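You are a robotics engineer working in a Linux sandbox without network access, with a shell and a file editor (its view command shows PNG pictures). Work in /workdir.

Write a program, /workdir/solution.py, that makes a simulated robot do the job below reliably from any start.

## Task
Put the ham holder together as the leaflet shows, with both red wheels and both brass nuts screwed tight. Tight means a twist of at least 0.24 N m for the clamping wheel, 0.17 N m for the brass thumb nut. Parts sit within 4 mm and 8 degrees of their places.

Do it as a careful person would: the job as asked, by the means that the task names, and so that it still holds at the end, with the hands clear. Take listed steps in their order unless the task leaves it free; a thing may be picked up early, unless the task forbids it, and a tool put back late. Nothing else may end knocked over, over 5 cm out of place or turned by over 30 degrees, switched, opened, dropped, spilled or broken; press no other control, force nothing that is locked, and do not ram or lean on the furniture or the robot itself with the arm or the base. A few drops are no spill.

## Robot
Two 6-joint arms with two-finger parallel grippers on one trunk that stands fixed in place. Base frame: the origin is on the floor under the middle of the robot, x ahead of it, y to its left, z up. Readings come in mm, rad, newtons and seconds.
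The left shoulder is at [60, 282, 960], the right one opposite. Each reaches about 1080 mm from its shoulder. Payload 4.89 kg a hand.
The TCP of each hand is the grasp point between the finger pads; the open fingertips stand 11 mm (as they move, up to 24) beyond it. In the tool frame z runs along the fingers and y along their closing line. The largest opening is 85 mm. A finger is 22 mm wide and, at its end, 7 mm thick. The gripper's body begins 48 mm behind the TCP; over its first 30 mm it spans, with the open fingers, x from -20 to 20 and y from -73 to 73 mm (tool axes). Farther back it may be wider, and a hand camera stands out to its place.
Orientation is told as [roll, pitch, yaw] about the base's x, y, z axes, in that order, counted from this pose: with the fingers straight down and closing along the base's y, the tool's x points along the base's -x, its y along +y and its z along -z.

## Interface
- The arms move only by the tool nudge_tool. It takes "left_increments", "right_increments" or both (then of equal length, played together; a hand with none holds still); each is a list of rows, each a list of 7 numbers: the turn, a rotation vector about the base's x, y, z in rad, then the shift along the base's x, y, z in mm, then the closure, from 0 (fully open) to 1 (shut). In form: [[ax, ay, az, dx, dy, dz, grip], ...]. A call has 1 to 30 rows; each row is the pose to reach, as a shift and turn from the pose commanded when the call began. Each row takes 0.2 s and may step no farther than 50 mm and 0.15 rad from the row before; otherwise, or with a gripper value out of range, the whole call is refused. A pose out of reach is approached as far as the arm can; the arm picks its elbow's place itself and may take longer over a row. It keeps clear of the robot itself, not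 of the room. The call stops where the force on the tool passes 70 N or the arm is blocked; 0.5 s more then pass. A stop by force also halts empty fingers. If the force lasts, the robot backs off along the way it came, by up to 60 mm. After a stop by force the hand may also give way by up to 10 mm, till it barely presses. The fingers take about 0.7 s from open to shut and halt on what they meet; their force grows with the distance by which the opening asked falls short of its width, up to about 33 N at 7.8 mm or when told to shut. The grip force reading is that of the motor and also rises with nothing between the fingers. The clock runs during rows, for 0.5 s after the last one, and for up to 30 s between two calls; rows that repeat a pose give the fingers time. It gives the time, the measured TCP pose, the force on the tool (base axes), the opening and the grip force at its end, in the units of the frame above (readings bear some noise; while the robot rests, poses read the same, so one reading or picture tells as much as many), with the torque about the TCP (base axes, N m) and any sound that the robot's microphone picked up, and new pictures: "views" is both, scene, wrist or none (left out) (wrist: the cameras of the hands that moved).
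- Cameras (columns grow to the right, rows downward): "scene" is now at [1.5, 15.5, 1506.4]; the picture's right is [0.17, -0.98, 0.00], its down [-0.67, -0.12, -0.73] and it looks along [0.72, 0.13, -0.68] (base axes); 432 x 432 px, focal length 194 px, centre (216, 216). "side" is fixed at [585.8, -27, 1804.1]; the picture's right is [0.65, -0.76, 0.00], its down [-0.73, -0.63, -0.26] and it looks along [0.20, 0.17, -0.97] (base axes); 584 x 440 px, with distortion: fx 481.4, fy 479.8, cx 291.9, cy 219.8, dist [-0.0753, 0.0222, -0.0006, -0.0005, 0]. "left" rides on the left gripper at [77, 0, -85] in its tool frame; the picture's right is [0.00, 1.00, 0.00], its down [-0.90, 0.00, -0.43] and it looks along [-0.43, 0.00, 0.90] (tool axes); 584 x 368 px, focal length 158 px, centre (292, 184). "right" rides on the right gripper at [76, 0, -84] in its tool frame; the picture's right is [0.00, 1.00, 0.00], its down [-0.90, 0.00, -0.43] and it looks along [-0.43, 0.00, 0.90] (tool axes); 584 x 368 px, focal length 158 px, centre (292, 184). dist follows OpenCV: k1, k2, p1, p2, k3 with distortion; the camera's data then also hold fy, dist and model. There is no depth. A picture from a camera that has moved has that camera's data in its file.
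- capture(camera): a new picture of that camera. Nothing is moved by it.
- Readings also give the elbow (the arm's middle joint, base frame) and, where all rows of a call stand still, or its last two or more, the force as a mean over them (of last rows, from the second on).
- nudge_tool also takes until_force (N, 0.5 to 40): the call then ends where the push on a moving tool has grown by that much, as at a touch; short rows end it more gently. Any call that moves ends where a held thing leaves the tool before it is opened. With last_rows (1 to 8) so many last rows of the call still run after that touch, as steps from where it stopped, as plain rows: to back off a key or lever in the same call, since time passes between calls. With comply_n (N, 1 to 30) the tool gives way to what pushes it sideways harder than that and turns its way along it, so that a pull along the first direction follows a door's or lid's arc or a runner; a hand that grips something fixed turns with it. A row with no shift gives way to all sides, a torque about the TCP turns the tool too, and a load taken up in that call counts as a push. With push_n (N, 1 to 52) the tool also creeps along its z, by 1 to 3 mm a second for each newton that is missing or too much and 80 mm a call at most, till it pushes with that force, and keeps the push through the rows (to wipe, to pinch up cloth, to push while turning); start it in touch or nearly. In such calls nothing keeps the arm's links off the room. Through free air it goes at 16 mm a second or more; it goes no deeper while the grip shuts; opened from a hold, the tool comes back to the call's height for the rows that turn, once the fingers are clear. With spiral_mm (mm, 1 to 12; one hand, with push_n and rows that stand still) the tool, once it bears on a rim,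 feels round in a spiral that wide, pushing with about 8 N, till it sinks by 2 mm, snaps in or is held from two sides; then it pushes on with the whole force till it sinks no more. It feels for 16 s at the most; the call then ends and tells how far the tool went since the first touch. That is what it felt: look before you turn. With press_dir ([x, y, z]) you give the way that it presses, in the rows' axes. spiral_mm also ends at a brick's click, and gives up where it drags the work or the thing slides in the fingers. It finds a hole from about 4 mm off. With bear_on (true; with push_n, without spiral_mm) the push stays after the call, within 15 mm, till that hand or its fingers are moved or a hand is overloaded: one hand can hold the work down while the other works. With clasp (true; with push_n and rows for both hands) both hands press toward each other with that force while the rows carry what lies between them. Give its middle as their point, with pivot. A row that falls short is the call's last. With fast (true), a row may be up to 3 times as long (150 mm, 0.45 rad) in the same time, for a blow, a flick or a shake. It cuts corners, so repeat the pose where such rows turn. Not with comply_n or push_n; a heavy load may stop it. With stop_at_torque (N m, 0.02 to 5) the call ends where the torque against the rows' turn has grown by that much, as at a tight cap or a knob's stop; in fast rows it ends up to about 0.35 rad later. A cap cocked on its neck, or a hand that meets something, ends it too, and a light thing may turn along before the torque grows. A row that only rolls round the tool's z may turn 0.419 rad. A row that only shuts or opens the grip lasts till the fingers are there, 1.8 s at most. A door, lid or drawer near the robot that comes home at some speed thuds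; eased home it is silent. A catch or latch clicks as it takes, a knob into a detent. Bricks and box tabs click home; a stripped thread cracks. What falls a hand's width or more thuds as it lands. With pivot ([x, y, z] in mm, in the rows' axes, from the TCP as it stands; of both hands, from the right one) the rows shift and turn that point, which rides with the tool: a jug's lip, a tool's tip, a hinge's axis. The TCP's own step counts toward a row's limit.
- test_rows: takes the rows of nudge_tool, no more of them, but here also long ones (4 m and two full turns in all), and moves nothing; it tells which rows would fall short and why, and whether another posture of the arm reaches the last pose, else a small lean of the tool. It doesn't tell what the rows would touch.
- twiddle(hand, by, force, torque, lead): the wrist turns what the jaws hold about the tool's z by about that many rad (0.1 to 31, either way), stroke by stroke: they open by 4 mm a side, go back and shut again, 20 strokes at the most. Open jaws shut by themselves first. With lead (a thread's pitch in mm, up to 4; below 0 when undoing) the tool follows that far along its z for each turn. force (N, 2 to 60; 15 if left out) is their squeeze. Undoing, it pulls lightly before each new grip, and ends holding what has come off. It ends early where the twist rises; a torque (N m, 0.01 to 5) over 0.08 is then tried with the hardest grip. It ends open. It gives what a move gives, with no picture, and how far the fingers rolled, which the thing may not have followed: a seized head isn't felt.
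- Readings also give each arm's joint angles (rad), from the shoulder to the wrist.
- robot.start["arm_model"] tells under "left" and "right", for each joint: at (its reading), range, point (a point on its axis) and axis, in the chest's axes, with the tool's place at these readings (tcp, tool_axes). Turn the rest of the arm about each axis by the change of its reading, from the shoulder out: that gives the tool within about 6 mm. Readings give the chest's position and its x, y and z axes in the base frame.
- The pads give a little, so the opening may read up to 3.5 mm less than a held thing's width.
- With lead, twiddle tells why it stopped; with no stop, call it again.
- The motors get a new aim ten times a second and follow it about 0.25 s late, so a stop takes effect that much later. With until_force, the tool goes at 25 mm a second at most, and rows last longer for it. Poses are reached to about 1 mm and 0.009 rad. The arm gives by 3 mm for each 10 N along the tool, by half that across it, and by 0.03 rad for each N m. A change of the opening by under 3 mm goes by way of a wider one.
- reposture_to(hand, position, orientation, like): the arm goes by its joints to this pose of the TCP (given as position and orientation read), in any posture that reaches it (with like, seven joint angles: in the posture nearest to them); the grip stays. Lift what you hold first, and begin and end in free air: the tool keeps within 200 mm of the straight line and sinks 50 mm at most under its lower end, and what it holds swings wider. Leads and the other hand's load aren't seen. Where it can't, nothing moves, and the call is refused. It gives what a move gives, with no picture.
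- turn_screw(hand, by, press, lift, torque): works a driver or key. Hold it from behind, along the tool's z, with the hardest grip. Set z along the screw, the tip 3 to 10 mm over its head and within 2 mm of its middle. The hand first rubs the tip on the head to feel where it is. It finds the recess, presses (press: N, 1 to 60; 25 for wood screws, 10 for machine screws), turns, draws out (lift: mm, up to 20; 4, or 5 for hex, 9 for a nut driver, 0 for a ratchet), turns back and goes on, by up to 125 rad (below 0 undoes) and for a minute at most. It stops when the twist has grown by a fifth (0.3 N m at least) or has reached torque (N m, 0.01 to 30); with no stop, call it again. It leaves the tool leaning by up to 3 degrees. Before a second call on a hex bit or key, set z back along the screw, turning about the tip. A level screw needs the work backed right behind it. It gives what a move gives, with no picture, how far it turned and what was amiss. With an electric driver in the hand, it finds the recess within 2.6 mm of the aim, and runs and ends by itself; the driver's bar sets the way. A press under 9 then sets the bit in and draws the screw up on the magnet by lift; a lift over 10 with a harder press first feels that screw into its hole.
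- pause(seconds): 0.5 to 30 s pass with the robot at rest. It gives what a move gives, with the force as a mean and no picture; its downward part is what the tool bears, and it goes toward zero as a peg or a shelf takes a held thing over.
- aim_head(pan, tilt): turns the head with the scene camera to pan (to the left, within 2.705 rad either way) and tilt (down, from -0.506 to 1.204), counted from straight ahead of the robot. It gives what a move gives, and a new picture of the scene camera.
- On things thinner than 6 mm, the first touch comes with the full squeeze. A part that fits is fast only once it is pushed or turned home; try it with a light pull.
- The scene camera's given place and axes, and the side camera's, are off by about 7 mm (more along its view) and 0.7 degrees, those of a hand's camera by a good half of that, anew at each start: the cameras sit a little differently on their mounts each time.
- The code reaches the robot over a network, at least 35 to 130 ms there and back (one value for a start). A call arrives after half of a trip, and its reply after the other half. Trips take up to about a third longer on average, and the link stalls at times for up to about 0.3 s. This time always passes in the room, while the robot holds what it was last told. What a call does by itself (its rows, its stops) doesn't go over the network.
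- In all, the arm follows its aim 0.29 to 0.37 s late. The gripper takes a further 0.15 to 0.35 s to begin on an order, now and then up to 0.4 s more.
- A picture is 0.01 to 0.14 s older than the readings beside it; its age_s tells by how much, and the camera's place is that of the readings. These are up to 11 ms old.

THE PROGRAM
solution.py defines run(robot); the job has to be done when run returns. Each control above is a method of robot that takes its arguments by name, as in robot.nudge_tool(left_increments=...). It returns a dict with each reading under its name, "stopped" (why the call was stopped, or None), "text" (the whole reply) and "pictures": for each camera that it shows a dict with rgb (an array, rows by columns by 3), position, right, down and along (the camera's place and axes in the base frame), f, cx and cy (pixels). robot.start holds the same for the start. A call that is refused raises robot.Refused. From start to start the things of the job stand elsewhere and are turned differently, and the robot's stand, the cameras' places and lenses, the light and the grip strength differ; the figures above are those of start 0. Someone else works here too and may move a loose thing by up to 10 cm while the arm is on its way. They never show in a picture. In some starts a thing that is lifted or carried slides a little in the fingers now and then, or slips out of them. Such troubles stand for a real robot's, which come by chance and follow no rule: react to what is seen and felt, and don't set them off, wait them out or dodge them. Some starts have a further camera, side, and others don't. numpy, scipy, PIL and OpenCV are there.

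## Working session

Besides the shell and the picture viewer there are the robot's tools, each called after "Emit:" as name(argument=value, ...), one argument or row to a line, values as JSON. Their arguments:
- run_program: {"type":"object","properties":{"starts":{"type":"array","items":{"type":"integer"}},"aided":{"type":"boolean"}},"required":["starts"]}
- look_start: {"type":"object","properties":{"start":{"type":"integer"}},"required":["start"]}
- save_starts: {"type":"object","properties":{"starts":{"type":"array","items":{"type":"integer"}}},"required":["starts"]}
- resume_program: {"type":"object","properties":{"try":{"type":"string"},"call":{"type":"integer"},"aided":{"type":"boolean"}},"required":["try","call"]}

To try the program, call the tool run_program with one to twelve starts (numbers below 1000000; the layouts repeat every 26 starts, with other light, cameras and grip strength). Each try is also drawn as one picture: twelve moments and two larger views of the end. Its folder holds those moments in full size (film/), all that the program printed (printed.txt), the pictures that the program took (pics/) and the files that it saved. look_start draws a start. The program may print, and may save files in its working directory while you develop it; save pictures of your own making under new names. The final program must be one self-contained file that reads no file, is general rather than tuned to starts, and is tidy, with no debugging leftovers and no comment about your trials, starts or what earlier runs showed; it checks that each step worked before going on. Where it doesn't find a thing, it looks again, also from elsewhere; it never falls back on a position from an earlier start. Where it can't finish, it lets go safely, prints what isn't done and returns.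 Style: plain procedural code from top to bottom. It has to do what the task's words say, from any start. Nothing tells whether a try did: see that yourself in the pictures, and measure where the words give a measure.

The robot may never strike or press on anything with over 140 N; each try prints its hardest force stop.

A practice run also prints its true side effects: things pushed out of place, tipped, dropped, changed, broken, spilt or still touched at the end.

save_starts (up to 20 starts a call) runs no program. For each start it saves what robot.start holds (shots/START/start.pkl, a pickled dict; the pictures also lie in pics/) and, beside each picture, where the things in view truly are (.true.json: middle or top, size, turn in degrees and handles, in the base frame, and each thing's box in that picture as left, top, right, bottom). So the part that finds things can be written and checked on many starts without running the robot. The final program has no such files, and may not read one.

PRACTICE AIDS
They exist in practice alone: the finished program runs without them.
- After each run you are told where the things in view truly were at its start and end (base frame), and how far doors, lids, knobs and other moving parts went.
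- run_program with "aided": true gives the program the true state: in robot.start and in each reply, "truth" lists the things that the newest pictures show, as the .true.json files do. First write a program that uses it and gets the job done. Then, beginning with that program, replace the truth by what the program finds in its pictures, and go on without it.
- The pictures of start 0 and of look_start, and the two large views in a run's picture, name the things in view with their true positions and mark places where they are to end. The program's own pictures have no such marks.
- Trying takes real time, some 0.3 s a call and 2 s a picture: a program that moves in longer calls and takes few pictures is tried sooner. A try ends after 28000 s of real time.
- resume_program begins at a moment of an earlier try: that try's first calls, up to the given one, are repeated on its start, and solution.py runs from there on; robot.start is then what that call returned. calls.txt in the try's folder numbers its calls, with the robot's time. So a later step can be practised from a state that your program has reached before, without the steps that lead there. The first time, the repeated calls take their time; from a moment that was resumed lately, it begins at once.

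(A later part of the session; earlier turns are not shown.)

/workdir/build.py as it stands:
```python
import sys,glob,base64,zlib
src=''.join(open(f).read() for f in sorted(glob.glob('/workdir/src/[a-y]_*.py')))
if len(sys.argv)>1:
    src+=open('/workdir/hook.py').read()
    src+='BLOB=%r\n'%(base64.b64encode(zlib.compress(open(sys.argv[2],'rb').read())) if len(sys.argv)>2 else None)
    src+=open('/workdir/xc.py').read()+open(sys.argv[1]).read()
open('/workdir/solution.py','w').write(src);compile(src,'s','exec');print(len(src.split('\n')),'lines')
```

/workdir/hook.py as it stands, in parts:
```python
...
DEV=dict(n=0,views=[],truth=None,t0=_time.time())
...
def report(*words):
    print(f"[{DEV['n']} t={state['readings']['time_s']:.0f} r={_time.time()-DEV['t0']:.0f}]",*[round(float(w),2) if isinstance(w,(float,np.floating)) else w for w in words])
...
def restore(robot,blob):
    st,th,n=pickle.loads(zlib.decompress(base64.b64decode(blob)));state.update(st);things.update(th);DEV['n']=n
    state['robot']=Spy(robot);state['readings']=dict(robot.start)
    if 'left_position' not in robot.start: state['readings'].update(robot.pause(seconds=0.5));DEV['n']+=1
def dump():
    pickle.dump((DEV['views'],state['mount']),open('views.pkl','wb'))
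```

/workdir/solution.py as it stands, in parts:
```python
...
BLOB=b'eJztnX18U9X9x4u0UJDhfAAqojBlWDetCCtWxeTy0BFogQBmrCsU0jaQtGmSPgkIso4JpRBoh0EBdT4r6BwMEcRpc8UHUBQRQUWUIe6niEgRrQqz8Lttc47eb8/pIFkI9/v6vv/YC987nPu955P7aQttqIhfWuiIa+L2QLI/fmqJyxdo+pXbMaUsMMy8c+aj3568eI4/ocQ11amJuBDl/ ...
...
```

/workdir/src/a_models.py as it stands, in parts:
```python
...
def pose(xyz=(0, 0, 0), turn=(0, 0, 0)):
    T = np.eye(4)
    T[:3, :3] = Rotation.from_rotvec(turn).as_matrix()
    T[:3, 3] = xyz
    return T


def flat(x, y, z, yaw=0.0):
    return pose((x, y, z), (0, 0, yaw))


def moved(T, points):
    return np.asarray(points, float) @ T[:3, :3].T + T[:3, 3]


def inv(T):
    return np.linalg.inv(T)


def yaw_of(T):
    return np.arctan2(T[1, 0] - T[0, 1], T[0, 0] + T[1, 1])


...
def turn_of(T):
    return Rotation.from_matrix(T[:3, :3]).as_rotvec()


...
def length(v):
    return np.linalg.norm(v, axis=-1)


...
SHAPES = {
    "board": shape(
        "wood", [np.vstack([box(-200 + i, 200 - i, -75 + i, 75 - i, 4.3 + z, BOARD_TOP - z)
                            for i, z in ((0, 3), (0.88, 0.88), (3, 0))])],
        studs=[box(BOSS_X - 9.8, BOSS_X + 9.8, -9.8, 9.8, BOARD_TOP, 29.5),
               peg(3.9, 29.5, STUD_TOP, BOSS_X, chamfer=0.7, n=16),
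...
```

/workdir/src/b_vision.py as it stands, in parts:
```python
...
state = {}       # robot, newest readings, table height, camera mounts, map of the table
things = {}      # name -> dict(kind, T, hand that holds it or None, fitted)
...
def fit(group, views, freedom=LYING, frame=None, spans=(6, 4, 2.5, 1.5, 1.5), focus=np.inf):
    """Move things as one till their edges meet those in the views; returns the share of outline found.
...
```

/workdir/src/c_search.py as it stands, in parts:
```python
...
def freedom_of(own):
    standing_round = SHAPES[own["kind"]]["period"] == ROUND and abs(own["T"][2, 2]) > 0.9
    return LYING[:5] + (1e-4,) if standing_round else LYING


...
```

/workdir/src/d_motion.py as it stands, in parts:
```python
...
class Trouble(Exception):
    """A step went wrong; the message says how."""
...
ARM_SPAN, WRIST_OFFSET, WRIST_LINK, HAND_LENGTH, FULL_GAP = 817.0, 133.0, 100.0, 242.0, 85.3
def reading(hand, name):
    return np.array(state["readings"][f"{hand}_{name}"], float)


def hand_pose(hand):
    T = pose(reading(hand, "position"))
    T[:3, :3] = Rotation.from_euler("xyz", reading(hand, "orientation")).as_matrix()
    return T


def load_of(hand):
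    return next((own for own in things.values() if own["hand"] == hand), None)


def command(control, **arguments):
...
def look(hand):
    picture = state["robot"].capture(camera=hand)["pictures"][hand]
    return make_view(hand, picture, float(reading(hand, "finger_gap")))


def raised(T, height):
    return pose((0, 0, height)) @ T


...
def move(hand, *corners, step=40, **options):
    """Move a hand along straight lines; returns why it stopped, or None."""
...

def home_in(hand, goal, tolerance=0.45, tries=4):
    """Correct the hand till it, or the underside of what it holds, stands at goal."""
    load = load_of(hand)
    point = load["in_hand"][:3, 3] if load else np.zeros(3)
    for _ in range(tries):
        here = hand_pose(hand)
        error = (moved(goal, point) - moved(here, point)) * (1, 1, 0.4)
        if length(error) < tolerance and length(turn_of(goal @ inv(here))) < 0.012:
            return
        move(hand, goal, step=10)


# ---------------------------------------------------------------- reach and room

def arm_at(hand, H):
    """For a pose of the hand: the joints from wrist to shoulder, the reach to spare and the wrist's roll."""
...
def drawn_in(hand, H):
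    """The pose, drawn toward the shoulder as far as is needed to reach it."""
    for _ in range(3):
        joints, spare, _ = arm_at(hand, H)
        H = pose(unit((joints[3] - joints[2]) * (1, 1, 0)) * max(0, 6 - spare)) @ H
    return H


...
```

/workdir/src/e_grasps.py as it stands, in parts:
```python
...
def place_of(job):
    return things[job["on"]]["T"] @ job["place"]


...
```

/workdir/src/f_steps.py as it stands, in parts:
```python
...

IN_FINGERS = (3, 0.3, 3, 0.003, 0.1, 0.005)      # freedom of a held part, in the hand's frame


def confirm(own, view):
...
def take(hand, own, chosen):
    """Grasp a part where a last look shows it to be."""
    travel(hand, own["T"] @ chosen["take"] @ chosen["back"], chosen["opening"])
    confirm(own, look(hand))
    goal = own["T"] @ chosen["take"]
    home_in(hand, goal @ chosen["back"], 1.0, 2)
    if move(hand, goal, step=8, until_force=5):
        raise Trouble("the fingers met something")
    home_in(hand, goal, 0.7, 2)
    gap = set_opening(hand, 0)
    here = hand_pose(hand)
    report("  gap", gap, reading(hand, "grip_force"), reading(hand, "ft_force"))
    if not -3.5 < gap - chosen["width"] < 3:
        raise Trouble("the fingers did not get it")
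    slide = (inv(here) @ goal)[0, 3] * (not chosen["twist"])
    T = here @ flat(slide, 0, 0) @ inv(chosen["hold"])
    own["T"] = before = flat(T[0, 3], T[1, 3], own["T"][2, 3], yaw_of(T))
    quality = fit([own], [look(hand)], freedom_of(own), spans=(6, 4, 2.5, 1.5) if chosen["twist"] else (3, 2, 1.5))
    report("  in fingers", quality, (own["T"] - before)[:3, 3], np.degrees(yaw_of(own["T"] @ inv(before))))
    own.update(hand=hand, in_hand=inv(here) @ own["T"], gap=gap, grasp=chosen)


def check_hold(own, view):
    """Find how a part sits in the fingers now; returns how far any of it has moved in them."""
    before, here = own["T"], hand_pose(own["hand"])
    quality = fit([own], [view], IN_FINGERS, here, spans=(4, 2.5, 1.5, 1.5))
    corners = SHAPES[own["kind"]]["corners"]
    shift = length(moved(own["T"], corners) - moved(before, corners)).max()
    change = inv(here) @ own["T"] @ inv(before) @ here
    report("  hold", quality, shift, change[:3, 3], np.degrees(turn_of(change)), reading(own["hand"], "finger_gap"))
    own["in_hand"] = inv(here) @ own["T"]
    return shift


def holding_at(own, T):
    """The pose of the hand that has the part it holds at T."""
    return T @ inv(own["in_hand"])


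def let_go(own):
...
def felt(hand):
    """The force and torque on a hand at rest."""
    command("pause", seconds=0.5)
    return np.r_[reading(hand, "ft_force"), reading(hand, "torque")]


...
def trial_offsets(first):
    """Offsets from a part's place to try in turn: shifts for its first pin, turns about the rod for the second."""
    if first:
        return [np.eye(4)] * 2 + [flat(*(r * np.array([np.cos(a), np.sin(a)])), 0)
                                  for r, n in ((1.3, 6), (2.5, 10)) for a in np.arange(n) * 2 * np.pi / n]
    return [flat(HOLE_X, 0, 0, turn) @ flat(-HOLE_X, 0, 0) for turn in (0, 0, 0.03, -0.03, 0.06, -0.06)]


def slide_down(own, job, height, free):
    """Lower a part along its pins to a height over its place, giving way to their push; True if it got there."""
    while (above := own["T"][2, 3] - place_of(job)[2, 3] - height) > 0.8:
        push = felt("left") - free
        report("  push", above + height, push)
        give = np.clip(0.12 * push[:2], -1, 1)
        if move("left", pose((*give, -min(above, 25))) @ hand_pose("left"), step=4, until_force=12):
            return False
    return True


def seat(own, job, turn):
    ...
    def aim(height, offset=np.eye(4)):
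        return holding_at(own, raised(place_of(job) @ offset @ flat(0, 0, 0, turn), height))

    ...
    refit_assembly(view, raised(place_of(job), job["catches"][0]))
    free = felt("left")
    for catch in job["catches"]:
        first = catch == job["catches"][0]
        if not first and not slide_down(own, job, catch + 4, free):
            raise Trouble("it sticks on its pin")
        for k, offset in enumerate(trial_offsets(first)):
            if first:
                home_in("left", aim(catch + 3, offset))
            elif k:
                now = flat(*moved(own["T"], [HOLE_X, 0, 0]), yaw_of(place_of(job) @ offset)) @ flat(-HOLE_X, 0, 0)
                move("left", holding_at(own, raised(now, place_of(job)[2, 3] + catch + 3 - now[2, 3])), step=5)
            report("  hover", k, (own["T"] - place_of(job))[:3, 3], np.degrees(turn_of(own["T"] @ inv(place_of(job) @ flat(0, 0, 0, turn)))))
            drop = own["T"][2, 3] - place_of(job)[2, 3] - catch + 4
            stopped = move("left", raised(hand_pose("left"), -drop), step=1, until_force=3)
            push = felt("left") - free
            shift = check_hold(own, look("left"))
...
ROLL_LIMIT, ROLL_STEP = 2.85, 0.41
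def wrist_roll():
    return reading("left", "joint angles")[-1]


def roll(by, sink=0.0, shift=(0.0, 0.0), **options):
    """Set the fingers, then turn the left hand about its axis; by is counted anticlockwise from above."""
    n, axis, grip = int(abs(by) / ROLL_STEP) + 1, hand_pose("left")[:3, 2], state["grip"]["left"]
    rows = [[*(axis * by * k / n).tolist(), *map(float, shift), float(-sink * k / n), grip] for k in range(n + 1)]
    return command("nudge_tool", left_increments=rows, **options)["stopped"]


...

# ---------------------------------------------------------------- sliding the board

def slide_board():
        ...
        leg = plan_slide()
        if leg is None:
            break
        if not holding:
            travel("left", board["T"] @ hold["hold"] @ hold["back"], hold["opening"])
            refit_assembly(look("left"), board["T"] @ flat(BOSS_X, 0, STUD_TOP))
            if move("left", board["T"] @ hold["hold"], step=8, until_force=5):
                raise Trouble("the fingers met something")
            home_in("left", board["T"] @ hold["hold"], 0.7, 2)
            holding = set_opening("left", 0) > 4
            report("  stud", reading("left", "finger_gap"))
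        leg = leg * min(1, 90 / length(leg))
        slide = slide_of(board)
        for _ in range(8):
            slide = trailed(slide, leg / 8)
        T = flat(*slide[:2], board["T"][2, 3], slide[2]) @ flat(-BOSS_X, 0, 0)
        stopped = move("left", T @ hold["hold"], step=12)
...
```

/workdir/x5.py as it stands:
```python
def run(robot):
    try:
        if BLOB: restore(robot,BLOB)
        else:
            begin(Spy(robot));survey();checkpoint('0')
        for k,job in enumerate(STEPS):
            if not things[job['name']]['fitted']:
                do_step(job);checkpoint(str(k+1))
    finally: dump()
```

```bash
cd /workdir && head -42 runs/014_start0/printed.txt | cut -c1-220; tail -5 runs/014_start0/calls.txt | cut -c1-200; python3 show.py 14 234 257 265 full
```

```text
[81 t=122 r=63] wheel 1
[83 t=125 r=67]   assembly 0.94 [ 0.19 -0.07 -0.  ] -0.03
[87 t=131 r=70]   stud 7.7
[89 t=134 r=75]   slid [-11.89  89.21] None 0.98 [-0.16 -4.43] [ 2.7 -0.2] [-0.2 -7.4  1.3] 7.7 -22.56
[91 t=140 r=87]   slid [-6.73 89.75] None 0.97 [1.98 1.08] [ 1.4  -0.32] [-0.2 -5.8 -1.6] 7.7 -3.45
[93 t=145 r=99]   slid [-11.89  89.21] None 0.97 [0.   1.28] [1.9  0.08] [-0.1 -4.8 -2.6] 7.7 10.33
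[96 t=152 r=108]   assembly 0.92 [ 0.02 -0.42  0.  ] 0.03
[98 t=158 r=114]   seen 0.01 [0.09 0.56 0.  ] 0.0
[98 t=158 r=114] wheel 1: it is not where it was
[104 t=166 r=119]  found 0.96 [641.32 423.37 738.83]
[104 t=166 r=119] wheel 1
[106 t=175 r=130]   seen 0.95 [ 0.04 -0.3  -0.  ] 0.94
[109 t=181 r=132]   gap 34.1 32.8 [ 0.   0.1 -0.8]
[110 t=181 r=133]   in fingers 0.93 [-0.09 -0.06 -0.  ] -0.0
[112 t=185 r=137]   hold 0.89 0.61 [-0.47  0.16 -0.16] [ 0.03 -1.12 -0.  ] 34.1
[112 t=185 r=137]   assembly 0.92 [-0.05  0.04  0.  ] 0.06
[117 t=190 r=140]   hover 0 [ 0.17  0.8  17.05] [-0.15  0.25  0.14]
[120 t=193 r=144]   hold 0.86 1.61 [-0.75  0.13  1.01] [ 0.03  0.69 -0.  ] 34.1
[120 t=193 r=144]   entered True [-0.6   0.52 10.19] [ 0.   -0.9  -0.1  -0.01  0.02  0.01]
     >> nudge_tool {'until_force': 4} | stopped in row 4 (left hand): the force on the tool changed by as much as was asked; 
[122 t=195 r=146]   hold 0.91 1.69 [ 0.17 -0.08 -0.77] [ 0.   -1.95  0.  ] 34.1
[123 t=196 r=147]   bears [0.19 0.56 7.97] [-0.1  -0.5   0.3   0.04  0.01  0.01]
[131 t=210 r=160]   stroke 5.71 [-1.91 -0.24 -1.  ] [ 0.32 -1.76 -0.  ] push [1.5  0.   0.3  0.05 0.02 0.03] end [ 1.1  -2.9   0.2   0.03  0.22  0.02] 33.2 None
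[138 t=224 r=172]   stroke 11.41 [0.54 0.06 0.47] [-0.11 -0.01  0.  ] push [-0.2   0.5   0.3  -0.19  0.01 -0.02] end [-0.5   5.   -0.2  -0.22 -0.07  0.06] 33.7 None
[145 t=238 r=183]   stroke 17.11 [-0.28 -0.79 -0.27] [0.17 0.01 0.  ] push [-0.4  -0.2   0.3  -0.03  0.   -0.03] end [-0.3  -0.3   2.8  -0.02  0.03  0.02] 33.7 None
[152 t=252 r=195]   stroke 22.81 [ 0.48  0.19 -0.3 ] [ 0.11  0.07 -0.  ] push [ 1.3   1.1   3.1  -0.05  0.04  0.04] end [ 0.4   2.3   2.8  -0.03  0.    0.02] 33.9 None
[159 t=267 r=207]   stroke 28.52 [0.41 0.4  0.66] [-0.15  0.39 -0.  ] push [-0.8   1.5   1.    0.    0.04 -0.02] end [-1.4   3.3   0.8  -0.04 -0.01 -0.06] 34.6 None
[166 t=281 r=220]   stroke 34.22 [-0.27 -0.05 -0.37] [-0.15 -0.3   0.  ] push [ 0.6   3.1  -1.4   0.06  0.02  0.  ] end [ 0.1   4.5   1.3   0.02 -0.06  0.04] 34.6 None
     >> nudge_tool {'stop_at_torque': 0.12} | stopped in row 12 (left hand): the torque grew by the amount asked; the commanded pose is now the measured one
[173 t=295 r=232]   stroke 38.01 [ 0.09  0.06 -0.11] [ 0.29 -0.09  0.  ] push [ 0.4  -0.5  -0.4  -0.01  0.   -0.02] end [ 3.5  -1.2   0.2   0.07 -0.04  0.  ] 34.1 stopped in row 12 (left hand): the torque grew by the amo
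[174 t=296 r=233]   twist 0.0
[176 t=298 r=236]   twist 0.01
[178 t=300 r=238]   twist 0.05
[180 t=302 r=241]   twist 0.02
[182 t=305 r=243]   twist 0.04
[184 t=307 r=246]   twist 0.05
[186 t=309 r=248]   twist 0.02
[188 t=311 r=251]   twist 0.02
     >> nudge_tool {'stop_at_torque': 0.12} | stopped in row 3 (left hand): the torque grew by the amount asked; the commanded pose is now the measured one
[196 t=322 r=261]   stroke 38.17 [ 0.13  0.81 -0.36] [-0.33  0.55 -0.  ] push [ 1.2  -2.8   0.3  -0.01  0.01  0.02] end [-2.6  -1.6   1.4   0.03  0.09 -0.06] 34.5 stopped in row 3 (left hand): the torque grew by the amou
[197 t=324 r=262]   twist -0.02
[199 t=326 r=265]   twist -0.02
263 421.8 s nudge_tool
264 422.9 s pause
265 422.9 s capture
266 424.1 s pause
267 425.4 s nudge_tool
[83, 89, 91, 93, 96, 98, 101, 104, 106, 110, 112, 120, 122, 231, 234, 237, 240, 242, 247, 250, 255, 257, 265]
```

View /workdir/v/a.png

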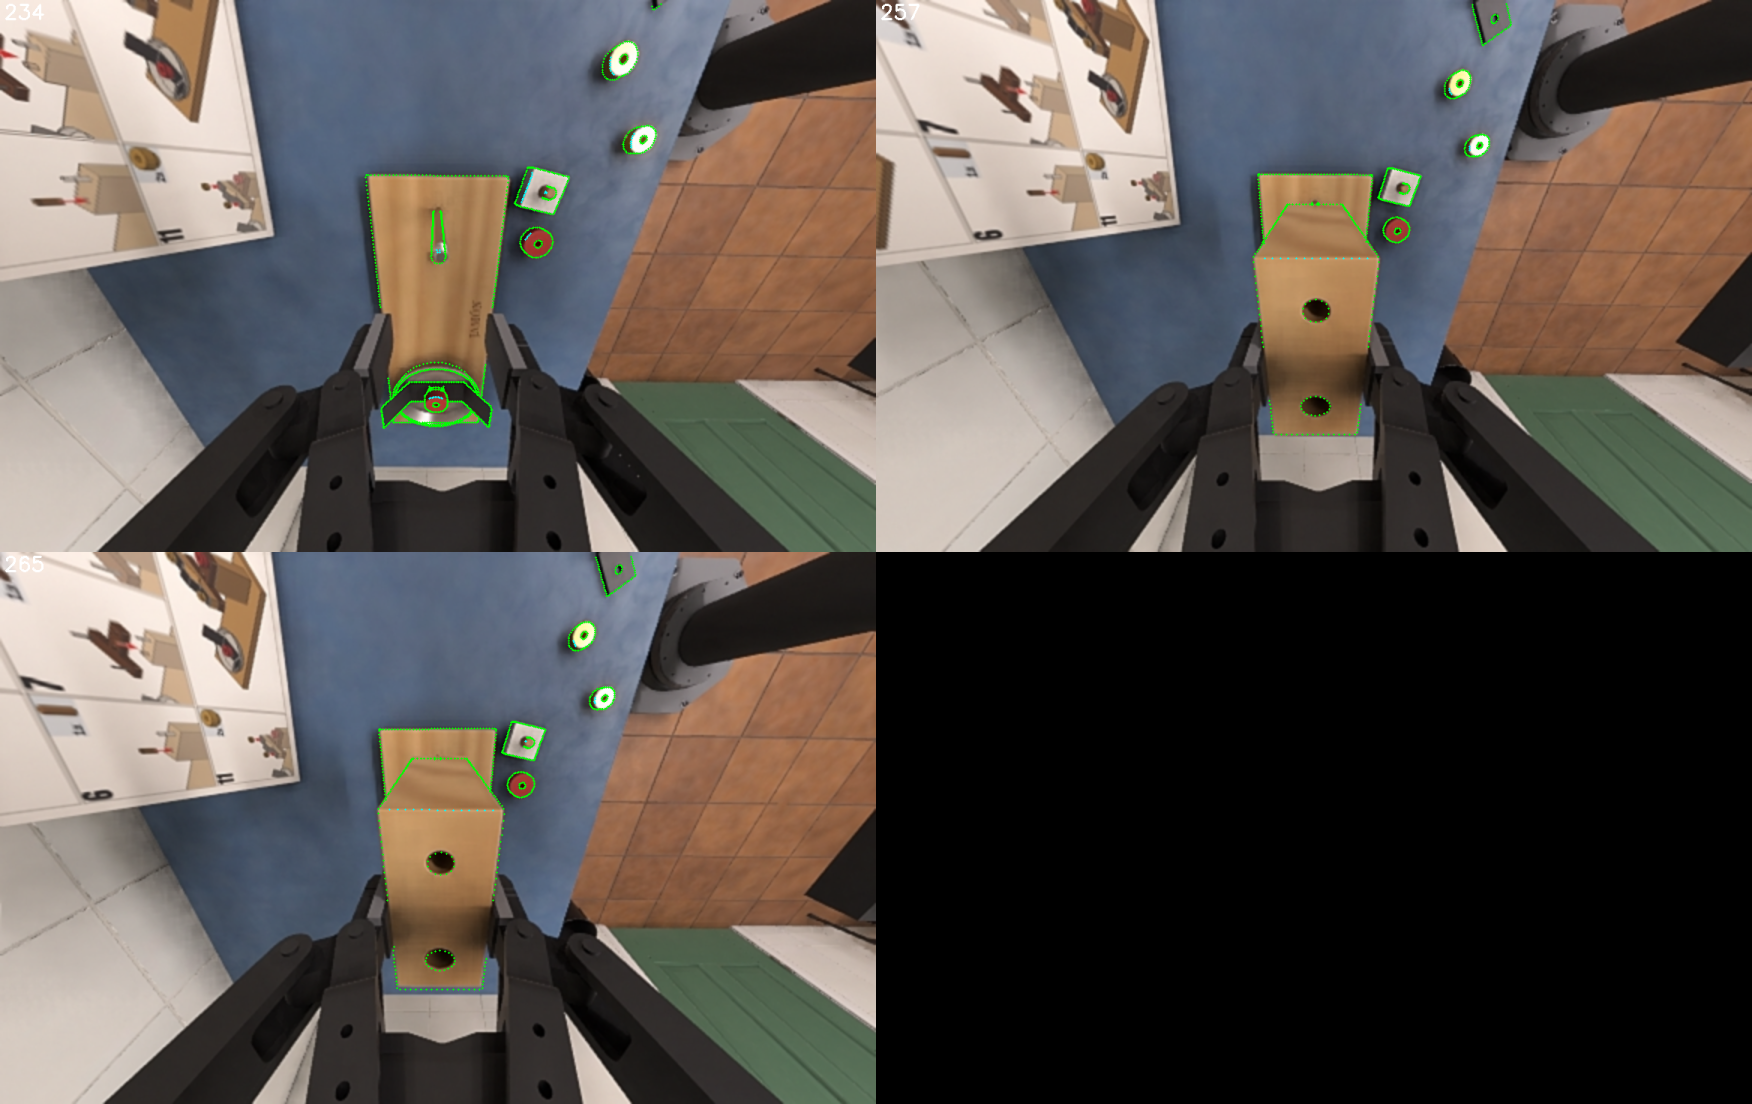

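```bash
cd /workdir && ls -d runs/012*; for d in $(ls -d runs/012* | head -3); do grep -v '^   pause' $d/printed.txt | tail -29 | sed 's/small //' | awk '{printf "%s\n",$0}' | cut -c1-70 > /tmp/$(basename $d).txt; done; paste /tmp/012_*.txt | expand -t 66 | cut -c1-200
```

```text
runs/012_start2
runs/012_start7
fast 2.4 [-2.7 -2.5 -0.6] [ 0.3  -0.04 -0.03]                     fast 2.4 [ 0.   2.3 -0.8] [ 0.22 -0.03  0.13]
fast 8.1 [0.1 1.3 0.2] [ 0.05 -0.06  0.25]                        fast 8.1 [ 2.4  0.9 -0.8] [-0.11  0.23  0.07]
fast 13.3 [ 0.1  3.4 -0.6] [-0.19 -0.12 -0.  ]                    fast 13.4 [ 0.5  2.1 -0.4] [-0.03 -0.25 -0.19]
fast 18.4 [-0.1  2.6 -0.2] [ 0.    0.17 -0.11]                    fast 18.5 [1.9 2.8 0.8] [-0.11  0.17  0.11]
(0, 0, -3) 22.7 [0.  1.3 0.8] [ 0.11 -0.   -0.11]                 (0, 0, -3) 22.8 [1.2 1.5 0.5] [-0.    0.06  0.11]
(0, 0, -3) 23.6 [-0.2  1.1  0.6] [ 0.11 -0.   -0.11]              (0, 0, -3) 23.9 [0.9 1.7 1.7] [-0.    0.06  0.11]
(0, 0, -3) 24.6 [0.  1.1 0.4] [ 0.11 -0.   -0.11]                 (0, 0, -3) 24.8 [1.2 0.7 2.4] [-0.    0.06  0.11]
(0, 0, -3) 25.5 [-0.1  1.   0.6] [ 0.11 -0.   -0.11]              (0, 0, -3) 25.8 [0.2 0.1 2.3] [-0.    0.06  0.11]
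(0.5, 0, 0) 26.5 [-0.3  0.4  0.7] [ 0.11 -0.   -0.11]             (0.5, 0, 0) 26.9 [0.9 0.5 1.2] [-0.    0.06  0.11]
(0.5, 0, 0) 27.4 [-0.8  0.4  0.7] [ 0.11 -0.   -0.11]             (0.5, 0, 0) 27.9 [0.3 0.5 0.1] [-0.    0.06  0.11]
(0.5, 0, 0) 28.4 [-0.6  0.3  0.5] [ 0.11 -0.   -0.11]             (0.5, 0, 0) 28.9 [-0.2  0.4  0. ] [-0.    0.06  0.11]
(0.5, 0, 0) 29.3 [0.1 0.3 0.4] [ 0.11 -0.   -0.11]                (0.5, 0, 0) 29.9 [-0.7  0.5  0.1] [-0.    0.06  0.11]
(0.5, 0, 0) 30.2 [-0.5  0.3  0.4] [ 0.11 -0.   -0.11]             (0.5, 0, 0) 30.9 [ 0.1 -0.3  0.4] [-0.    0.06  0.11]
(0.5, 0, 0) 31.2 [-1.   0.3  0.4] [ 0.11 -0.   -0.11]             (0.5, 0, 0) 31.8 [0.4 0.  0.1] [-0.    0.06  0.11]
(0, 0.5, 0) 32.2 [ 0.1 -0.1  0.6] [ 0.11 -0.   -0.11]             (0, 0.5, 0) 32.8 [ 0.3  0.2 -0.6] [-0.    0.06  0.11]
(0, 0.5, 0) 33.1 [-1.   0.2  0.5] [ 0.11 -0.   -0.11]             (0, 0.5, 0) 33.8 [-0.7 -0.8 -0.3] [-0.    0.06  0.11]
(0, 0.5, 0) 34.1 [-1.  -0.3  0.6] [ 0.11 -0.   -0.11]             (0, 0.5, 0) 34.8 [ 0.1 -0.2 -0.4] [-0.    0.06  0.11]
(0, 0.5, 0) 35.0 [-1.   0.4  0.4] [ 0.11 -0.   -0.11]             (0, 0.5, 0) 35.8 [ 0.1 -0.8 -0.4] [-0.    0.06  0.11]
(0, 0.5, 0) 36.0 [-1.  -0.1  0.5] [ 0.11 -0.   -0.11]             (0, 0.5, 0) 36.8 [-0.2 -0.3 -1.4] [-0.    0.06  0.11]
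(0, 0.5, 0) 36.9 [-0.2  0.4  0.5] [ 0.11 -0.   -0.11]             (0, 0.5, 0) 37.8 [-0.2 -0.8 -1.4] [-0.    0.06  0.11]
(0, -0.5, 0) 37.9 [-0.2  0.9  0.4] [ 0.11 -0.   -0.11]            (0, -0.5, 0) 38.8 [ 0.8  0.  -0.5] [-0.    0.06  0.11]
(0, -0.5, 0) 38.8 [-0.3  0.5  0.5] [ 0.11 -0.   -0.11]            (0, -0.5, 0) 39.8 [ 0.8  0.5 -0.5] [-0.    0.06  0.11]
(0, -0.5, 0) 39.8 [-0.3  1.   0.4] [ 0.11 -0.   -0.11]            (0, -0.5, 0) 40.8 [ 1.2  0.  -0.2] [-0.    0.06  0.11]
(0, -0.5, 0) 40.7 [-0.3  1.5  0.4] [ 0.11 -0.   -0.11]            (0, -0.5, 0) 41.8 [ 1.2  0.5 -0.2] [-0.    0.06  0.11]
down30 42.3 [-0.8 -0.5  1.1] [ 0.11 -0.   -0.11]                  down30 43.4 [-1.  -0.2  0.3] [-0.    0.06  0.11]
down30 44.9 [0.5 0.6 1.3] [ 0.11 -0.   -0.11]                     down30 46.0 [ 0.2 -0.8  0.1] [-0.    0.06  0.11]
extra2 47.8 [-1.6  1.3  0.9] [ 0.11 -0.   -0.11]                  extra2 49.0 [1.9 2.2 1.6] [-0.    0.06  0.11]
extra4 51.0 [ 0.4  1.5 -0.1] [ 0.11 -0.   -0.11]                  extra4 52.3 [ 2.1 -0.8  2. ] [-0.    0.06  0.11]
```

```bash
cd /workdir && cat > x6.py <<'EOF'
def run(robot):
    restore(robot,BLOB);h='left';own=things['wheel 1'];T0=own['T'].copy()
    def series(tag,ds,n=1,**kw):
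        print(tag)
        for d in ds:
            a=hand_pose(h)
            command('nudge_tool',left_increments=[[0,0,0,*(np.array(d)*(k+1)/n).tolist(),state['grip'][h]] for k in range(n)],**kw)
            own['T']=T0.copy();fit([own],[look(h)],freedom_of(own),spans=(2.5,1.5))
            print('  ',np.array(d),(hand_pose(h)-a)[:3,3],(own['T']-T0)[:2,3],reading(h,'joint angles')*1000)
    series('plain',[(0,0,0)]*2+[(0.3,0,0)]*6+[(0,0.3,0)]*6+[(-0.3,-0.3,0)]*5)
    series('down',[(0,0,-5)]*4+[(0,0,20)],5)
    series('comply',[(0.3,0,0)]*5+[(0,0.3,0)]*5,comply_n=20)
    series('comply down',[(0,0,-5)]*4,5,comply_n=2)
EOF
python3 build.py x6.py runs/014_start0/cp_3.pkl
```

```text
1507 lines
```

Emit:
resume_program(
  try="014_start0",
  call=231,
)

```text
start 0: the program ran to its end; ended at 409 s after 76 calls; force stops 0; side effects: none; picture: runs/015_start0/film.png
truly, at the start (base frame, mm): ham holder board middle [881.0, 204.0, 824.0], turned -94.0 degrees; fat dish middle [890.0, 521.0, 748.0], turned -98.0 degrees; ham cradle middle [718.0, 510.0, 763.0], turned -73.0 degrees; wooden post middle [943.0, -137.0, 795.0], turned -91.0 degrees; dowel middle [751.0, 284.0, 760.0], turned -101.0 degrees; cross arm middle [776.0, -176.0, 772.0], turned -56.0 degrees; hoof saddle middle [766.0, -50.0, 753.0], turned -87.0 degrees; clamp bar middle [709.0, 61.0, 750.0], turned 34.0 degrees; clamping wheel middle [685.0, 340.0, 750.0], turned -66.0 degrees; brass thumb nut middle [660.0, 232.0, 748.0], turned -105.0 degrees; clamping wheel middle [746.0, 342.0, 750.0], turned -97.0 degrees; brass thumb nut middle [703.0, 170.0, 748.0], turned -91.0 degrees; dowel holder middle [751.0, 284.0, 750.0], turned -101.0 degrees
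truly, at the end (base frame, mm): ham holder board middle [863.0, 470.0, 824.0], turned -89.0 degrees; fat dish middle [861.0, 585.0, 772.0], turned -93.0 degrees; ham cradle middle [860.0, 585.0, 790.0], turned -89.0 degrees; wooden post middle [943.0, -137.0, 795.0], turned -91.0 degrees; dowel middle [751.0, 284.0, 760.0], turned -101.0 degrees; cross arm middle [776.0, -176.0, 772.0], turned -56.0 degrees; hoof saddle middle [766.0, -50.0, 753.0], turned -87.0 degrees; clamp bar middle [709.0, 61.0, 750.0], turned 34.0 degrees; clamping wheel middle [861.0, 585.0, 781.0], turned -69.0 degrees; brass thumb nut middle [660.0, 232.0, 748.0], turned -105.0 degrees; clamping wheel middle [746.0, 342.0, 750.0], turned -97.0 degrees; brass thumb nut middle [703.0, 170.0, 748.0], turned -91.0 degrees; dowel holder middle [751.0, 284.0, 750.0], turned -101.0 degrees
7.  935.    0.  995. 1929. 1571. -169.]
   [0.  0.3 0. ] [ 0.9  1.1 -0.3] [-1.48 -0.38] [-368.  937.    0.  990. 1927. 1571. -171.]
   [0.  0.3 0. ] [0.  0.  0.2] [-1.57 -0.47] [-368.  937.    0.  990. 1927. 1571. -171.]
   [0.  0.3 0. ] [ 0.   0.  -0.1] [-1.53 -0.45] [-368.  937.    0.  990. 1927. 1571. -171.]
   [-0.3 -0.3  0. ] [0. 0. 0.] [-1.54 -0.45] [-368.  937.    0.  990. 1927. 1571. -171.]
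   [-0.3 -0.3  0. ] [-0.3  0.1  1.2] [-1.34 -0.6 ] [-368.  937.    0.  990. 1925. 1571. -171.]
   [-0.3 -0.3  0. ] [ 0.   0.  -0.1] [-1.33 -0.6 ] [-368.  937.    0.  990. 1925. 1571. -171.]
   [-0.3 -0.3  0. ] [-0.9 -0.2  0.1] [-1.43 -0.4 ] [-368.  934.    0.  995. 1927. 1571. -171.]
   [-0.3 -0.3  0. ] [-1.  -0.1 -0.1] [-1.55 -0.27] [-368.  932.    0. 1000. 1930. 1571. -171.]
down
   [ 0  0 -5] [ 0.4 -1.2 -6.1] [-1.58 -0.46] [-367.  937.    0. 1004. 1941. 1571. -169.]
   [ 0  0 -5] [-0.2  0.8 -4.7] [-1.29 -0.23] [-368.  942.    0. 1007. 1950. 1571. -171.]
   [ 0  0 -5] [ 0.2 -0.2 -5.2] [-1.58 -0.41] [-368.  948.    0. 1011. 1958. 1571. -171.]
   [ 0  0 -5] [ 0.1  0.  -4.6] [-1.42 -0.62] [-368.  953.    0. 1014. 1965. 1571. -169.]
   [ 0  0 20] [-0.3 -0.2 21. ] [-1.5  -0.49] [-367.  930.    0. 1000. 1930. 1571. -169.]
comply
   [0.3 0.  0. ] [ 0.1  0.  -0.2] [-1.56 -0.5 ] [-367.  932.    0. 1000. 1929. 1571. -169.]
   [0.3 0.  0. ] [0.7 0.3 0. ] [-1.35 -0.23] [-367.  934.    0.  995. 1927. 1571. -169.]
   [0.3 0.  0. ] [0.  0.  0.1] [-1.36 -0.22] [-367.  934.    0.  995. 1927. 1571. -169.]
   [0.3 0.  0. ] [ 0.   0.  -0.1] [-1.33 -0.22] [-367.  934.    0.  995. 1927. 1571. -169.]
   [0.3 0.  0. ] [0. 0. 0.] [-1.34 -0.21] [-367.  934.    0.  995. 1927. 1571. -169.]
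   [0.  0.3 0. ] [1.  1.  0.1] [-1.42 -0.25] [-368.  937.    0.  990. 1923. 1571. -171.]
   [0.  0.3 0. ] [ 0.  -0.3  0.2] [-1.48 -0.31] [-368.  935.    0.  990. 1925. 1571. -171.]
   [0.  0.3 0. ] [0. 0. 0.] [-1.45 -0.21] [-368.  935.    0.  990. 1925. 1571. -171.]
   [0.  0.3 0. ] [-0.1  0.8 -0.2] [-1.3  -0.42] [-368.  935.    0.  990. 1925. 1571. -171.]
   [0.  0.3 0. ] [0. 0. 0.] [-1.29 -0.49] [-368.  935.    0.  990. 1925. 1571. -171.]
comply down
   [ 0  0 -5] [-0.1  0.  -4.8] [-1.41 -0.43] [-368.  941.    0.  993. 1934. 1571. -171.]
   [ 0  0 -5] [-0.3  0.  -5.2] [-1.55 -0.33] [-368.  946.    0.  998. 1943. 1571. -171.]
   [ 0  0 -5] [ 0.2 -0.2 -4.7] [-1.28 -0.3 ] [-368.  951.    0. 1002. 1951. 1571. -171.]
   [ 0  0 -5] [ 0.3  0.  -5.1] [-1.66 -0.35] [-368.  956.    0. 1005. 1960. 1571. -171.]
```

```bash
cd /workdir && head -16 runs/015_start0/printed.txt
```

```text
plain
   [0 0 0] [ 0.   0.  -0.2] [-1.72 -0.17] [-367.  930.    0.  998. 1929. 1571. -169.]
   [0 0 0] [0. 0. 0.] [-1.73 -0.09] [-367.  930.    0.  998. 1929. 1571. -169.]
   [0.3 0.  0. ] [0. 0. 0.] [-1.7  -0.14] [-367.  930.    0.  998. 1929. 1571. -169.]
   [0.3 0.  0. ] [ 0.2  0.1 -1. ] [-1.27 -0.38] [-367.  932.    0. 1000. 1930. 1571. -169.]
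   [0.3 0.  0. ] [0.9 0.1 0. ] [-1.39 -0.31] [-367.  934.    0.  995. 1927. 1571. -169.]
   [0.3 0.  0. ] [0.  0.  0.1] [-1.39 -0.3 ] [-367.  934.    0.  995. 1927. 1571. -169.]
   [0.3 0.  0. ] [0. 0. 0.] [-1.38 -0.28] [-367.  934.    0.  995. 1927. 1571. -169.]
   [0.3 0.  0. ] [ 0.9  0.2 -0.1] [-1.6  -0.48] [-367.  937.    0.  990. 1925. 1571. -169.]
   [0.  0.3 0. ] [ 0.2  0.  -1. ] [-1.56 -0.42] [-367.  937.    0.  990. 1927. 1571. -169.]
   [0.  0.3 0. ] [-1.1 -0.2  0.2] [-1.47 -0.5 ] [-367.  935.    0.  995. 1929. 1571. -169.]
   [0.  0.3 0. ] [ 0.   0.  -0.1] [-1.43 -0.43] [-367.  935.    0.  995. 1929. 1571. -169.]
   [0.  0.3 0. ] [ 0.9  1.1 -0.3] [-1.48 -0.38] [-368.  937.    0.  990. 1927. 1571. -171.]
   [0.  0.3 0. ] [0.  0.  0.2] [-1.57 -0.47] [-368.  937.    0.  990. 1927. 1571. -171.]
   [0.  0.3 0. ] [ 0.   0.  -0.1] [-1.53 -0.45] [-368.  937.    0.  990. 1927. 1571. -171.]
   [-0.3 -0.3  0. ] [0. 0. 0.] [-1.54 -0.45] [-368.  937.    0.  990. 1927. 1571. -171.]
```

```bash
cd /workdir && python3 - <<'EOF'
s=open('src/d_motion.py').read()
old=s[s.index('def home_in'):s.index('# ---------------------------------------------------------------- reach and room')]
new='''def home_in(hand, goal, tolerance):
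    """Correct the hand till it, or the underside of what it holds, stands at goal.

    The arm's big joints move it in steps of about a millimetre, so the wrist makes up the rest.
    """
    load = load_of(hand)
    point = load["in_hand"][:3, 3] if load else np.zeros(3)
    for attempt in range(7):
        here = hand_pose(hand)
        error = moved(goal, point) - moved(here, point)
        near = length(error * (1, 1, 0.7)) < 1.2 and length(turn_of(goal @ inv(here))) < 0.007
        if near and length(error[:2]) < tolerance:
            return
        if near or attempt > 3:
            pivot = arm_at(hand, here)[0][1]
            lean = np.cross((0, 0, -1), error) / (pivot - moved(here, point))[2]
            move(hand, pose(pivot, np.clip(lean, -0.006, 0.006)) @ pose(-pivot) @ here)
        else:
            move(hand, goal, step=10)


'''
s=s.replace(old,new)
open('src/d_motion.py','w').write(s)
s=open('src/f_steps.py').read()
s=s.replace('home_in(hand, goal @ chosen["back"], 1.0, 2)','home_in(hand, goal @ chosen["back"], 1.2)')
s=s.replace('home_in(hand, goal, 0.7, 2)','home_in(hand, goal, 0.8)')
s=s.replace('home_in("left", board["T"] @ hold["hold"], 0.7, 2)','home_in("left", board["T"] @ hold["hold"], 1.2)')
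s=s.replace('home_in("left", aim(catch + 3, offset))','home_in("left", aim(catch + 2.2, offset), 0.3)')
old=s[s.index('def check_hold'):s.index('def holding_at')]
new='''def check_hold(own, view):
    """Find how a part sits in the fingers now; returns how far any of it has moved in them."""
    before, here = own["T"], hand_pose(own["hand"])
    corners = SHAPES[own["kind"]]["corners"]
    steady_quality = fit([own], [view], STEADY, flat(*here[:3, 3], yaw_of(here)), spans=(2.5, 1.5))
    steady, own["T"] = own["T"], before
    quality = fit([own], [view], IN_FINGERS, here, spans=(4, 2.5, 1.5, 1.5))
    apart = length(moved(own["T"], corners) - moved(steady, corners)).max()
    change = inv(here) @ own["T"] @ inv(before) @ here
    report("  hold", steady_quality, (inv(here) @ steady @ inv(before) @ here)[:2, 3], "free", quality, apart, change[:3, 3], np.degrees(turn_of(change))[1], reading(own["hand"], "finger_gap"))
    if apart < 2.2 or quality < steady_quality:
        own["T"] = steady
    own["in_hand"] = inv(here) @ own["T"]
    return length(moved(own["T"], corners) - moved(before, corners)).max()


'''
s=s.replace(old,new)
s=s.replace('''in the hand's frame
''','''in the hand's frame
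STEADY = (1, 0.3, 1e-3, 1e-5, 1e-5, 0.002)       # the same, if it has neither sunk nor swung
''')
s=s.replace('''            push = felt("left") - free
            shift = check_hold(own, look("left"))
            report("  entered", stopped is None, (own["T"] - place_of(job))[:3, 3], push)
            if push[2] < 2 and shift < 2.5:
                break
            move("left", raised(hand_pose("left"), 6), step=6)
            check_hold(own, look("left"))
''','''            report("  entered", stopped is None, (own["T"] - place_of(job))[:3, 3], reading("left", "ft_force"), reading("left", "torque"))
            if not stopped and check_hold(own, look("left")) < 2.5:
                break
            move("left", raised(hand_pose("left"), 3 if stopped else 7), step=6)
            check_hold(own, look("left"))
''')
s=s.replace("for r, n in ((1.3, 6), (2.5, 10))","for r, n in ((1.1, 6), (2.2, 12))")
old=s[s.index('def roll('):s.index('# ---------------------------------------------------------------- sliding the board')]
new='''def roll(by, sink=0.0, rate=ROLL_STEP, **options):
    """Set the fingers, then turn the left hand about its axis; by is counted anticlockwise from above."""
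    n, axis, grip = int(abs(by) / rate) + 1, hand_pose("left")[:3, 2], state["grip"]["left"]
    rows = [[*(axis * by * k / n).tolist(), 0.0, 0.0, float(-sink * k / n), grip] for k in range(n + 1)]
    return command("nudge_tool", left_increments=rows, **options)["stopped"]


def twist_home(job):
    """Turn on slowly from where a stroke met resistance; True once the part bears the step's torque."""
    while wrist_roll() > -ROLL_LIMIT:
        for _ in range(5):
            roll(-0.03)
            twist = reading("left", "torque")[2]
            if twist > job["torque"]:
                twist = felt("left")[5]
            report("  twist", twist, wrist_roll())
            if twist > job["torque"]:
                return True
            if twist < 0.07 or wrist_roll() < -ROLL_LIMIT - 0.1:
                break
        if twist > 0.6 * job["torque"]:
            return False
        roll(max(-1.3, -ROLL_LIMIT - 0.05 - wrist_roll()), rate=0.05, stop_at_torque=0.15)
    return False


def screw_down(own, job):
    """Turn a wheel or nut down its thread, stroke by stroke, till it is tight."""
    chosen, turned = own["grasp"], 0.0
    own["hand"] = None
    lead, left_over = job["pitch"] / (2 * np.pi), own["T"][2, 3] - place_of(job)[2, 3]
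    for _ in range(20):
        state["grip"]["left"] = 1 - chosen["opening"] / FULL_GAP
        roll(ROLL_LIMIT - wrist_roll())
        here = hand_pose("left")
        error = moved(place_of(job), [0, 0, max(0, left_over - turned * lead) + chosen["hold"][2, 3]]) - here[:3, 3]
        lean = turn_of(flat(0, 0, 0, yaw_of(here)) @ inv(here))
        command("nudge_tool", left_increments=[[*lean.tolist(), *error.tolist(), state["grip"]["left"]]])
        state["grip"]["left"], before = 1.0, wrist_roll()
        stopped = roll(-ROLL_LIMIT - before, (ROLL_LIMIT + before) * lead, stop_at_torque=0.14)
        report("  stroke", turned + before - wrist_roll(), error, reading("left", "ft_force"), reading("left", "torque"), reading("left", "finger_gap"))
        tight = stopped and twist_home(job)
        turned += before - wrist_roll()
        if tight:
            break
    else:
        raise Trouble("it does not come tight")
    if DEV.get("strip"):
        for _ in range(4):
            roll(-0.1, rate=0.03);report("  strip?", felt("left"), wrist_roll())
    state["grip"]["left"] = 1 - chosen["opening"] / FULL_GAP
    roll(-wrist_roll())
    move("left", drawn_in("left", hand_pose("left") @ chosen["back"]), step=15)
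    return look("left")


'''
s=s.replace(old,new)
open('src/f_steps.py','w').write(s)
s=open('x5.py').read()
s=s.replace("    try:\n","    try:\n        DEV['strip']=1\n",1)
open('x7.py','w').write(s)
EOF
python3 build.py x7.py runs/014_start0/cp_3.pkl
```

```text
1526 lines
```

Emit:
resume_program(
  try="014_start0",
  call=231,
)

```text
start 0: the program crashed; ended at 427 s after 41 calls; force stops 0; side effects: ham post is still touched; picture: runs/016_start0/film.png
truly, at the start (base frame, mm): ham holder board middle [881.0, 204.0, 824.0], turned -94.0 degrees; fat dish middle [890.0, 521.0, 748.0], turned -98.0 degrees; ham cradle middle [718.0, 510.0, 763.0], turned -73.0 degrees; wooden post middle [943.0, -137.0, 795.0], turned -91.0 degrees; dowel middle [751.0, 284.0, 760.0], turned -101.0 degrees; cross arm middle [776.0, -176.0, 772.0], turned -56.0 degrees; hoof saddle middle [766.0, -50.0, 753.0], turned -87.0 degrees; clamp bar middle [709.0, 61.0, 750.0], turned 34.0 degrees; clamping wheel middle [685.0, 340.0, 750.0], turned -66.0 degrees; brass thumb nut middle [660.0, 232.0, 748.0], turned -105.0 degrees; clamping wheel middle [746.0, 342.0, 750.0], turned -97.0 degrees; brass thumb nut middle [703.0, 170.0, 748.0], turned -91.0 degrees; dowel holder middle [751.0, 284.0, 750.0], turned -101.0 degrees
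truly, at the end (base frame, mm): ham holder board middle [863.0, 470.0, 824.0], turned -89.0 degrees; fat dish middle [861.0, 585.0, 772.0], turned -93.0 degrees; ham cradle middle [860.0, 585.0, 790.0], turned -89.0 degrees; wooden post middle [865.0, 330.0, 949.0], turned -89.0 degrees; dowel middle [751.0, 284.0, 760.0], turned -101.0 degrees; cross arm middle [776.0, -176.0, 772.0], turned -56.0 degrees; hoof saddle middle [766.0, -50.0, 753.0], turned -87.0 degrees; clamp bar middle [709.0, 61.0, 750.0], turned 34.0 degrees; clamping wheel middle [861.0, 585.0, 781.0], turned -69.0 degrees; brass thumb nut middle [660.0, 232.0, 748.0], turned -105.0 degrees; clamping wheel middle [746.0, 342.0, 750.0], turned -97.0 degrees; brass thumb nut middle [703.0, 170.0, 748.0], turned -91.0 degrees; dowel holder middle [751.0, 284.0, 750.0], turned -101.0 degrees; leaflet middle [1141.0, 125.0, 873.0], turned -96.0 degrees
[231 t=362 r=0] post
[234 t=367 r=4]   assembly 0.86 [-0.91 -0.16 -0.  ] -0.02
[234 t=367 r=5]  shift right [ 943.69 -137.07] [862.  66.] [30.  0.]
[237 t=377 r=13]   seen 0.98 [-0.62  0.88  0.  ] 0.91
[237 t=377 r=13]   flipped 0.89
[244 t=386 r=18]   gap 40.0 32.7 [ 0.7 -0.1  0.3]
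[245 t=386 r=19]   in fingers 0.97 [ 0.56 -0.15  0.  ] 0.08
[247 t=389 r=23]   hold 0.96 [-0.1  -0.21] free 0.97 0.98 [-0.35 -0.33  0.84] -0.18 40.0
     >> nudge_tool {'until_force': 3} | stopped in row 6 (right hand): the force on the tool changed by as much as was asked; 
[252 t=396 r=28]   seen 0.95 [-0.6   0.01 -0.  ] 0.92
[252 t=396 r=28]   flipped 0.86
[255 t=404 r=33]   seen 0.99 [-0.11 -0.56 -0.  ] 0.87
[255 t=404 r=33]   flipped 0.78
[259 t=411 r=37]   gap 40.0 32.4 [ 0.1 -0.8  0.7]
[260 t=411 r=38]   in fingers 0.94 [-0.13 -0.28 -0.  ] 0.1
[262 t=416 r=42]   hold 0.85 [-0.19 -0.4 ] free 0.94 1.3 [ 0.3  -0.49 -0.65] -0.23 40.0
[262 t=416 r=43]   assembly 0.96 [-0.05  0.01 -0.  ] -0.0
[268 t=422 r=47]   hover 0 [ -0.13  -0.02 145.91] [-0.17 -0.   -0.12]
[269 t=424 r=48]   entered True [ -0.53  -0.02 141.11] [-0.2 -0.6 -2.5] [ 0.   -0.02 -0.01]
[270 t=424 r=49]   hold 0.89 [0.23 0.48] free 0.93 1.09 [ 0.48  0.5  -0.36] -0.33 40.0
[271 t=425 r=50]   push 141.11 [ 0.1  -0.6   0.3   0.01  0.06  0.06]
     >> nudge_tool {'until_force': 12} | stopped in row 7 (left hand): the force on the tool changed by as much as was asked; 
[272 t=427 r=52] post: it sticks on its pin
Traceback (most recent call last):
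  File "solution.py", line 1524, in run
    do_step(job);checkpoint(str(k+1))
    ~~~~~~~^^^^^
  File "solution.py", line 1462, in do_step
    recover(own)
    ~~~~~~~^^^^^
  File "solution.py", line 1459, in do_step
    return fit_part(job)
  File "solution.py", line 1427, in fit_part
    seat(own, job, turn)
    ~~~~^^^^^^^^^^^^^^^^
  File "solution.py", line 1209, in seat
    raise Trouble("it sticks on its pin")
<run_path>.Trouble: it sticks on its pin
```

```bash
cd /workdir && cat > x6.py <<'EOF'
def run(robot):
    restore(robot,BLOB);h='left';state['grip'][h]=1.0;DEV['n']=271
    def series(tag,ds,n=1,**kw):
        print(tag)
        for d in ds:
            a=hand_pose(h)
            command('nudge_tool',left_increments=[[0,0,0,*(np.array(d)*min(1,(k+1)/n)).tolist(),state['grip'][h]] for k in range(n+2)],**kw)
            print('  ',hand_pose(h)[:3,3],reading(h,'orientation')*57.3,reading(h,'ft_force'),reading(h,'torque'))
            if reading(h,'ft_force')[2]>20: return
    series('plain',[(0,0,-2)]*12)
    look(h);dump()
EOF
python3 build.py x6.py runs/014_start0/cp_3.pkl
```

```text
1527 lines
```

Emit:
resume_program(
  try="016_start0",
  call=271,
)

```text
start 0: the program ran to its end; ended at 441 s after 13 calls; force stops 0; side effects: ham post is still touched; picture: runs/017_start0/film.png
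truly, at the start (base frame, mm): ham holder board middle [881.0, 204.0, 824.0], turned -94.0 degrees; fat dish middle [890.0, 521.0, 748.0], turned -98.0 degrees; ham cradle middle [718.0, 510.0, 763.0], turned -73.0 degrees; wooden post middle [943.0, -137.0, 795.0], turned -91.0 degrees; dowel middle [751.0, 284.0, 760.0], turned -101.0 degrees; cross arm middle [776.0, -176.0, 772.0], turned -56.0 degrees; hoof saddle middle [766.0, -50.0, 753.0], turned -87.0 degrees; clamp bar middle [709.0, 61.0, 750.0], turned 34.0 degrees; clamping wheel middle [685.0, 340.0, 750.0], turned -66.0 degrees; brass thumb nut middle [660.0, 232.0, 748.0], turned -105.0 degrees; clamping wheel middle [746.0, 342.0, 750.0], turned -97.0 degrees; brass thumb nut middle [703.0, 170.0, 748.0], turned -91.0 degrees; dowel holder middle [751.0, 284.0, 750.0], turned -101.0 degrees
truly, at the end (base frame, mm): ham holder board middle [863.0, 470.0, 824.0], turned -89.0 degrees; fat dish middle [861.0, 585.0, 772.0], turned -93.0 degrees; ham cradle middle [860.0, 585.0, 790.0], turned -89.0 degrees; wooden post middle [866.0, 331.0, 935.0], turned -89.0 degrees; dowel middle [751.0, 284.0, 760.0], turned -101.0 degrees; cross arm middle [776.0, -176.0, 772.0], turned -56.0 degrees; hoof saddle middle [766.0, -50.0, 753.0], turned -87.0 degrees; clamp bar middle [709.0, 61.0, 750.0], turned 34.0 degrees; clamping wheel middle [861.0, 585.0, 781.0], turned -69.0 degrees; brass thumb nut middle [660.0, 232.0, 748.0], turned -105.0 degrees; clamping wheel middle [746.0, 342.0, 750.0], turned -97.0 degrees; brass thumb nut middle [703.0, 170.0, 748.0], turned -91.0 degrees; dowel holder middle [751.0, 284.0, 750.0], turned -101.0 degrees; leaflet middle [1141.0, 125.0, 873.0], turned -96.0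 degrees
plain
   [ 864.5  336.  1003.5] [-0.29  0.   91.22] [ 0.4  0.5 -2.1] [-0.01  0.   -0.01]
   [ 865.5  335.7 1001.8] [-0.4   0.   91.22] [ 0.7 -0.5 -2.8] [ 0.   -0.03 -0.02]
   [ 865.4  335.8 1000. ] [-0.4   0.   91.22] [ 0.  -0.5 -3.3] [ 0.02  0.03 -0.02]
   [865.6 336.  997.9] [-0.4   0.   91.22] [ 0.7 -0.2 -2.7] [ 0.01  0.03 -0.01]
   [865.8 335.9 996.2] [-0.4   0.   91.22] [ 0.2  0.3 -2.7] [ 0.01 -0.03  0.01]
   [865.6 336.2 995.5] [-0.4   0.17 91.22] [-0.3 -0.1  2. ] [-0.13 -0.01 -0.02]
   [865.6 336.2 995.5] [-0.4   0.29 90.88] [1.5 0.5 5.7] [-0.21 -0.08  0.05]
   [865.4 336.5 995.3] [-0.52  0.17 90.82] [0.9 1.6 8.9] [-0.18 -0.13  0.04]
   [865.3 335.4 987.4] [-0.06 -0.17 90.71] [ 0.  -0.2 -2.6] [-0.01 -0.03  0.  ]
   [865.2 335.4 985.5] [-0.06 -0.17 90.71] [ 0.2 -0.9 -1.8] [ 0.    0.03 -0.01]
   [865.3 335.5 983.7] [-0.06 -0.17 90.71] [-0.1  0.3 -2. ] [-0.01 -0.01  0.  ]
   [865.3 335.6 981.8] [-0.06 -0.17 90.71] [ 0.6 -0.2 -2.3] [ 0.04  0.   -0.04]
```

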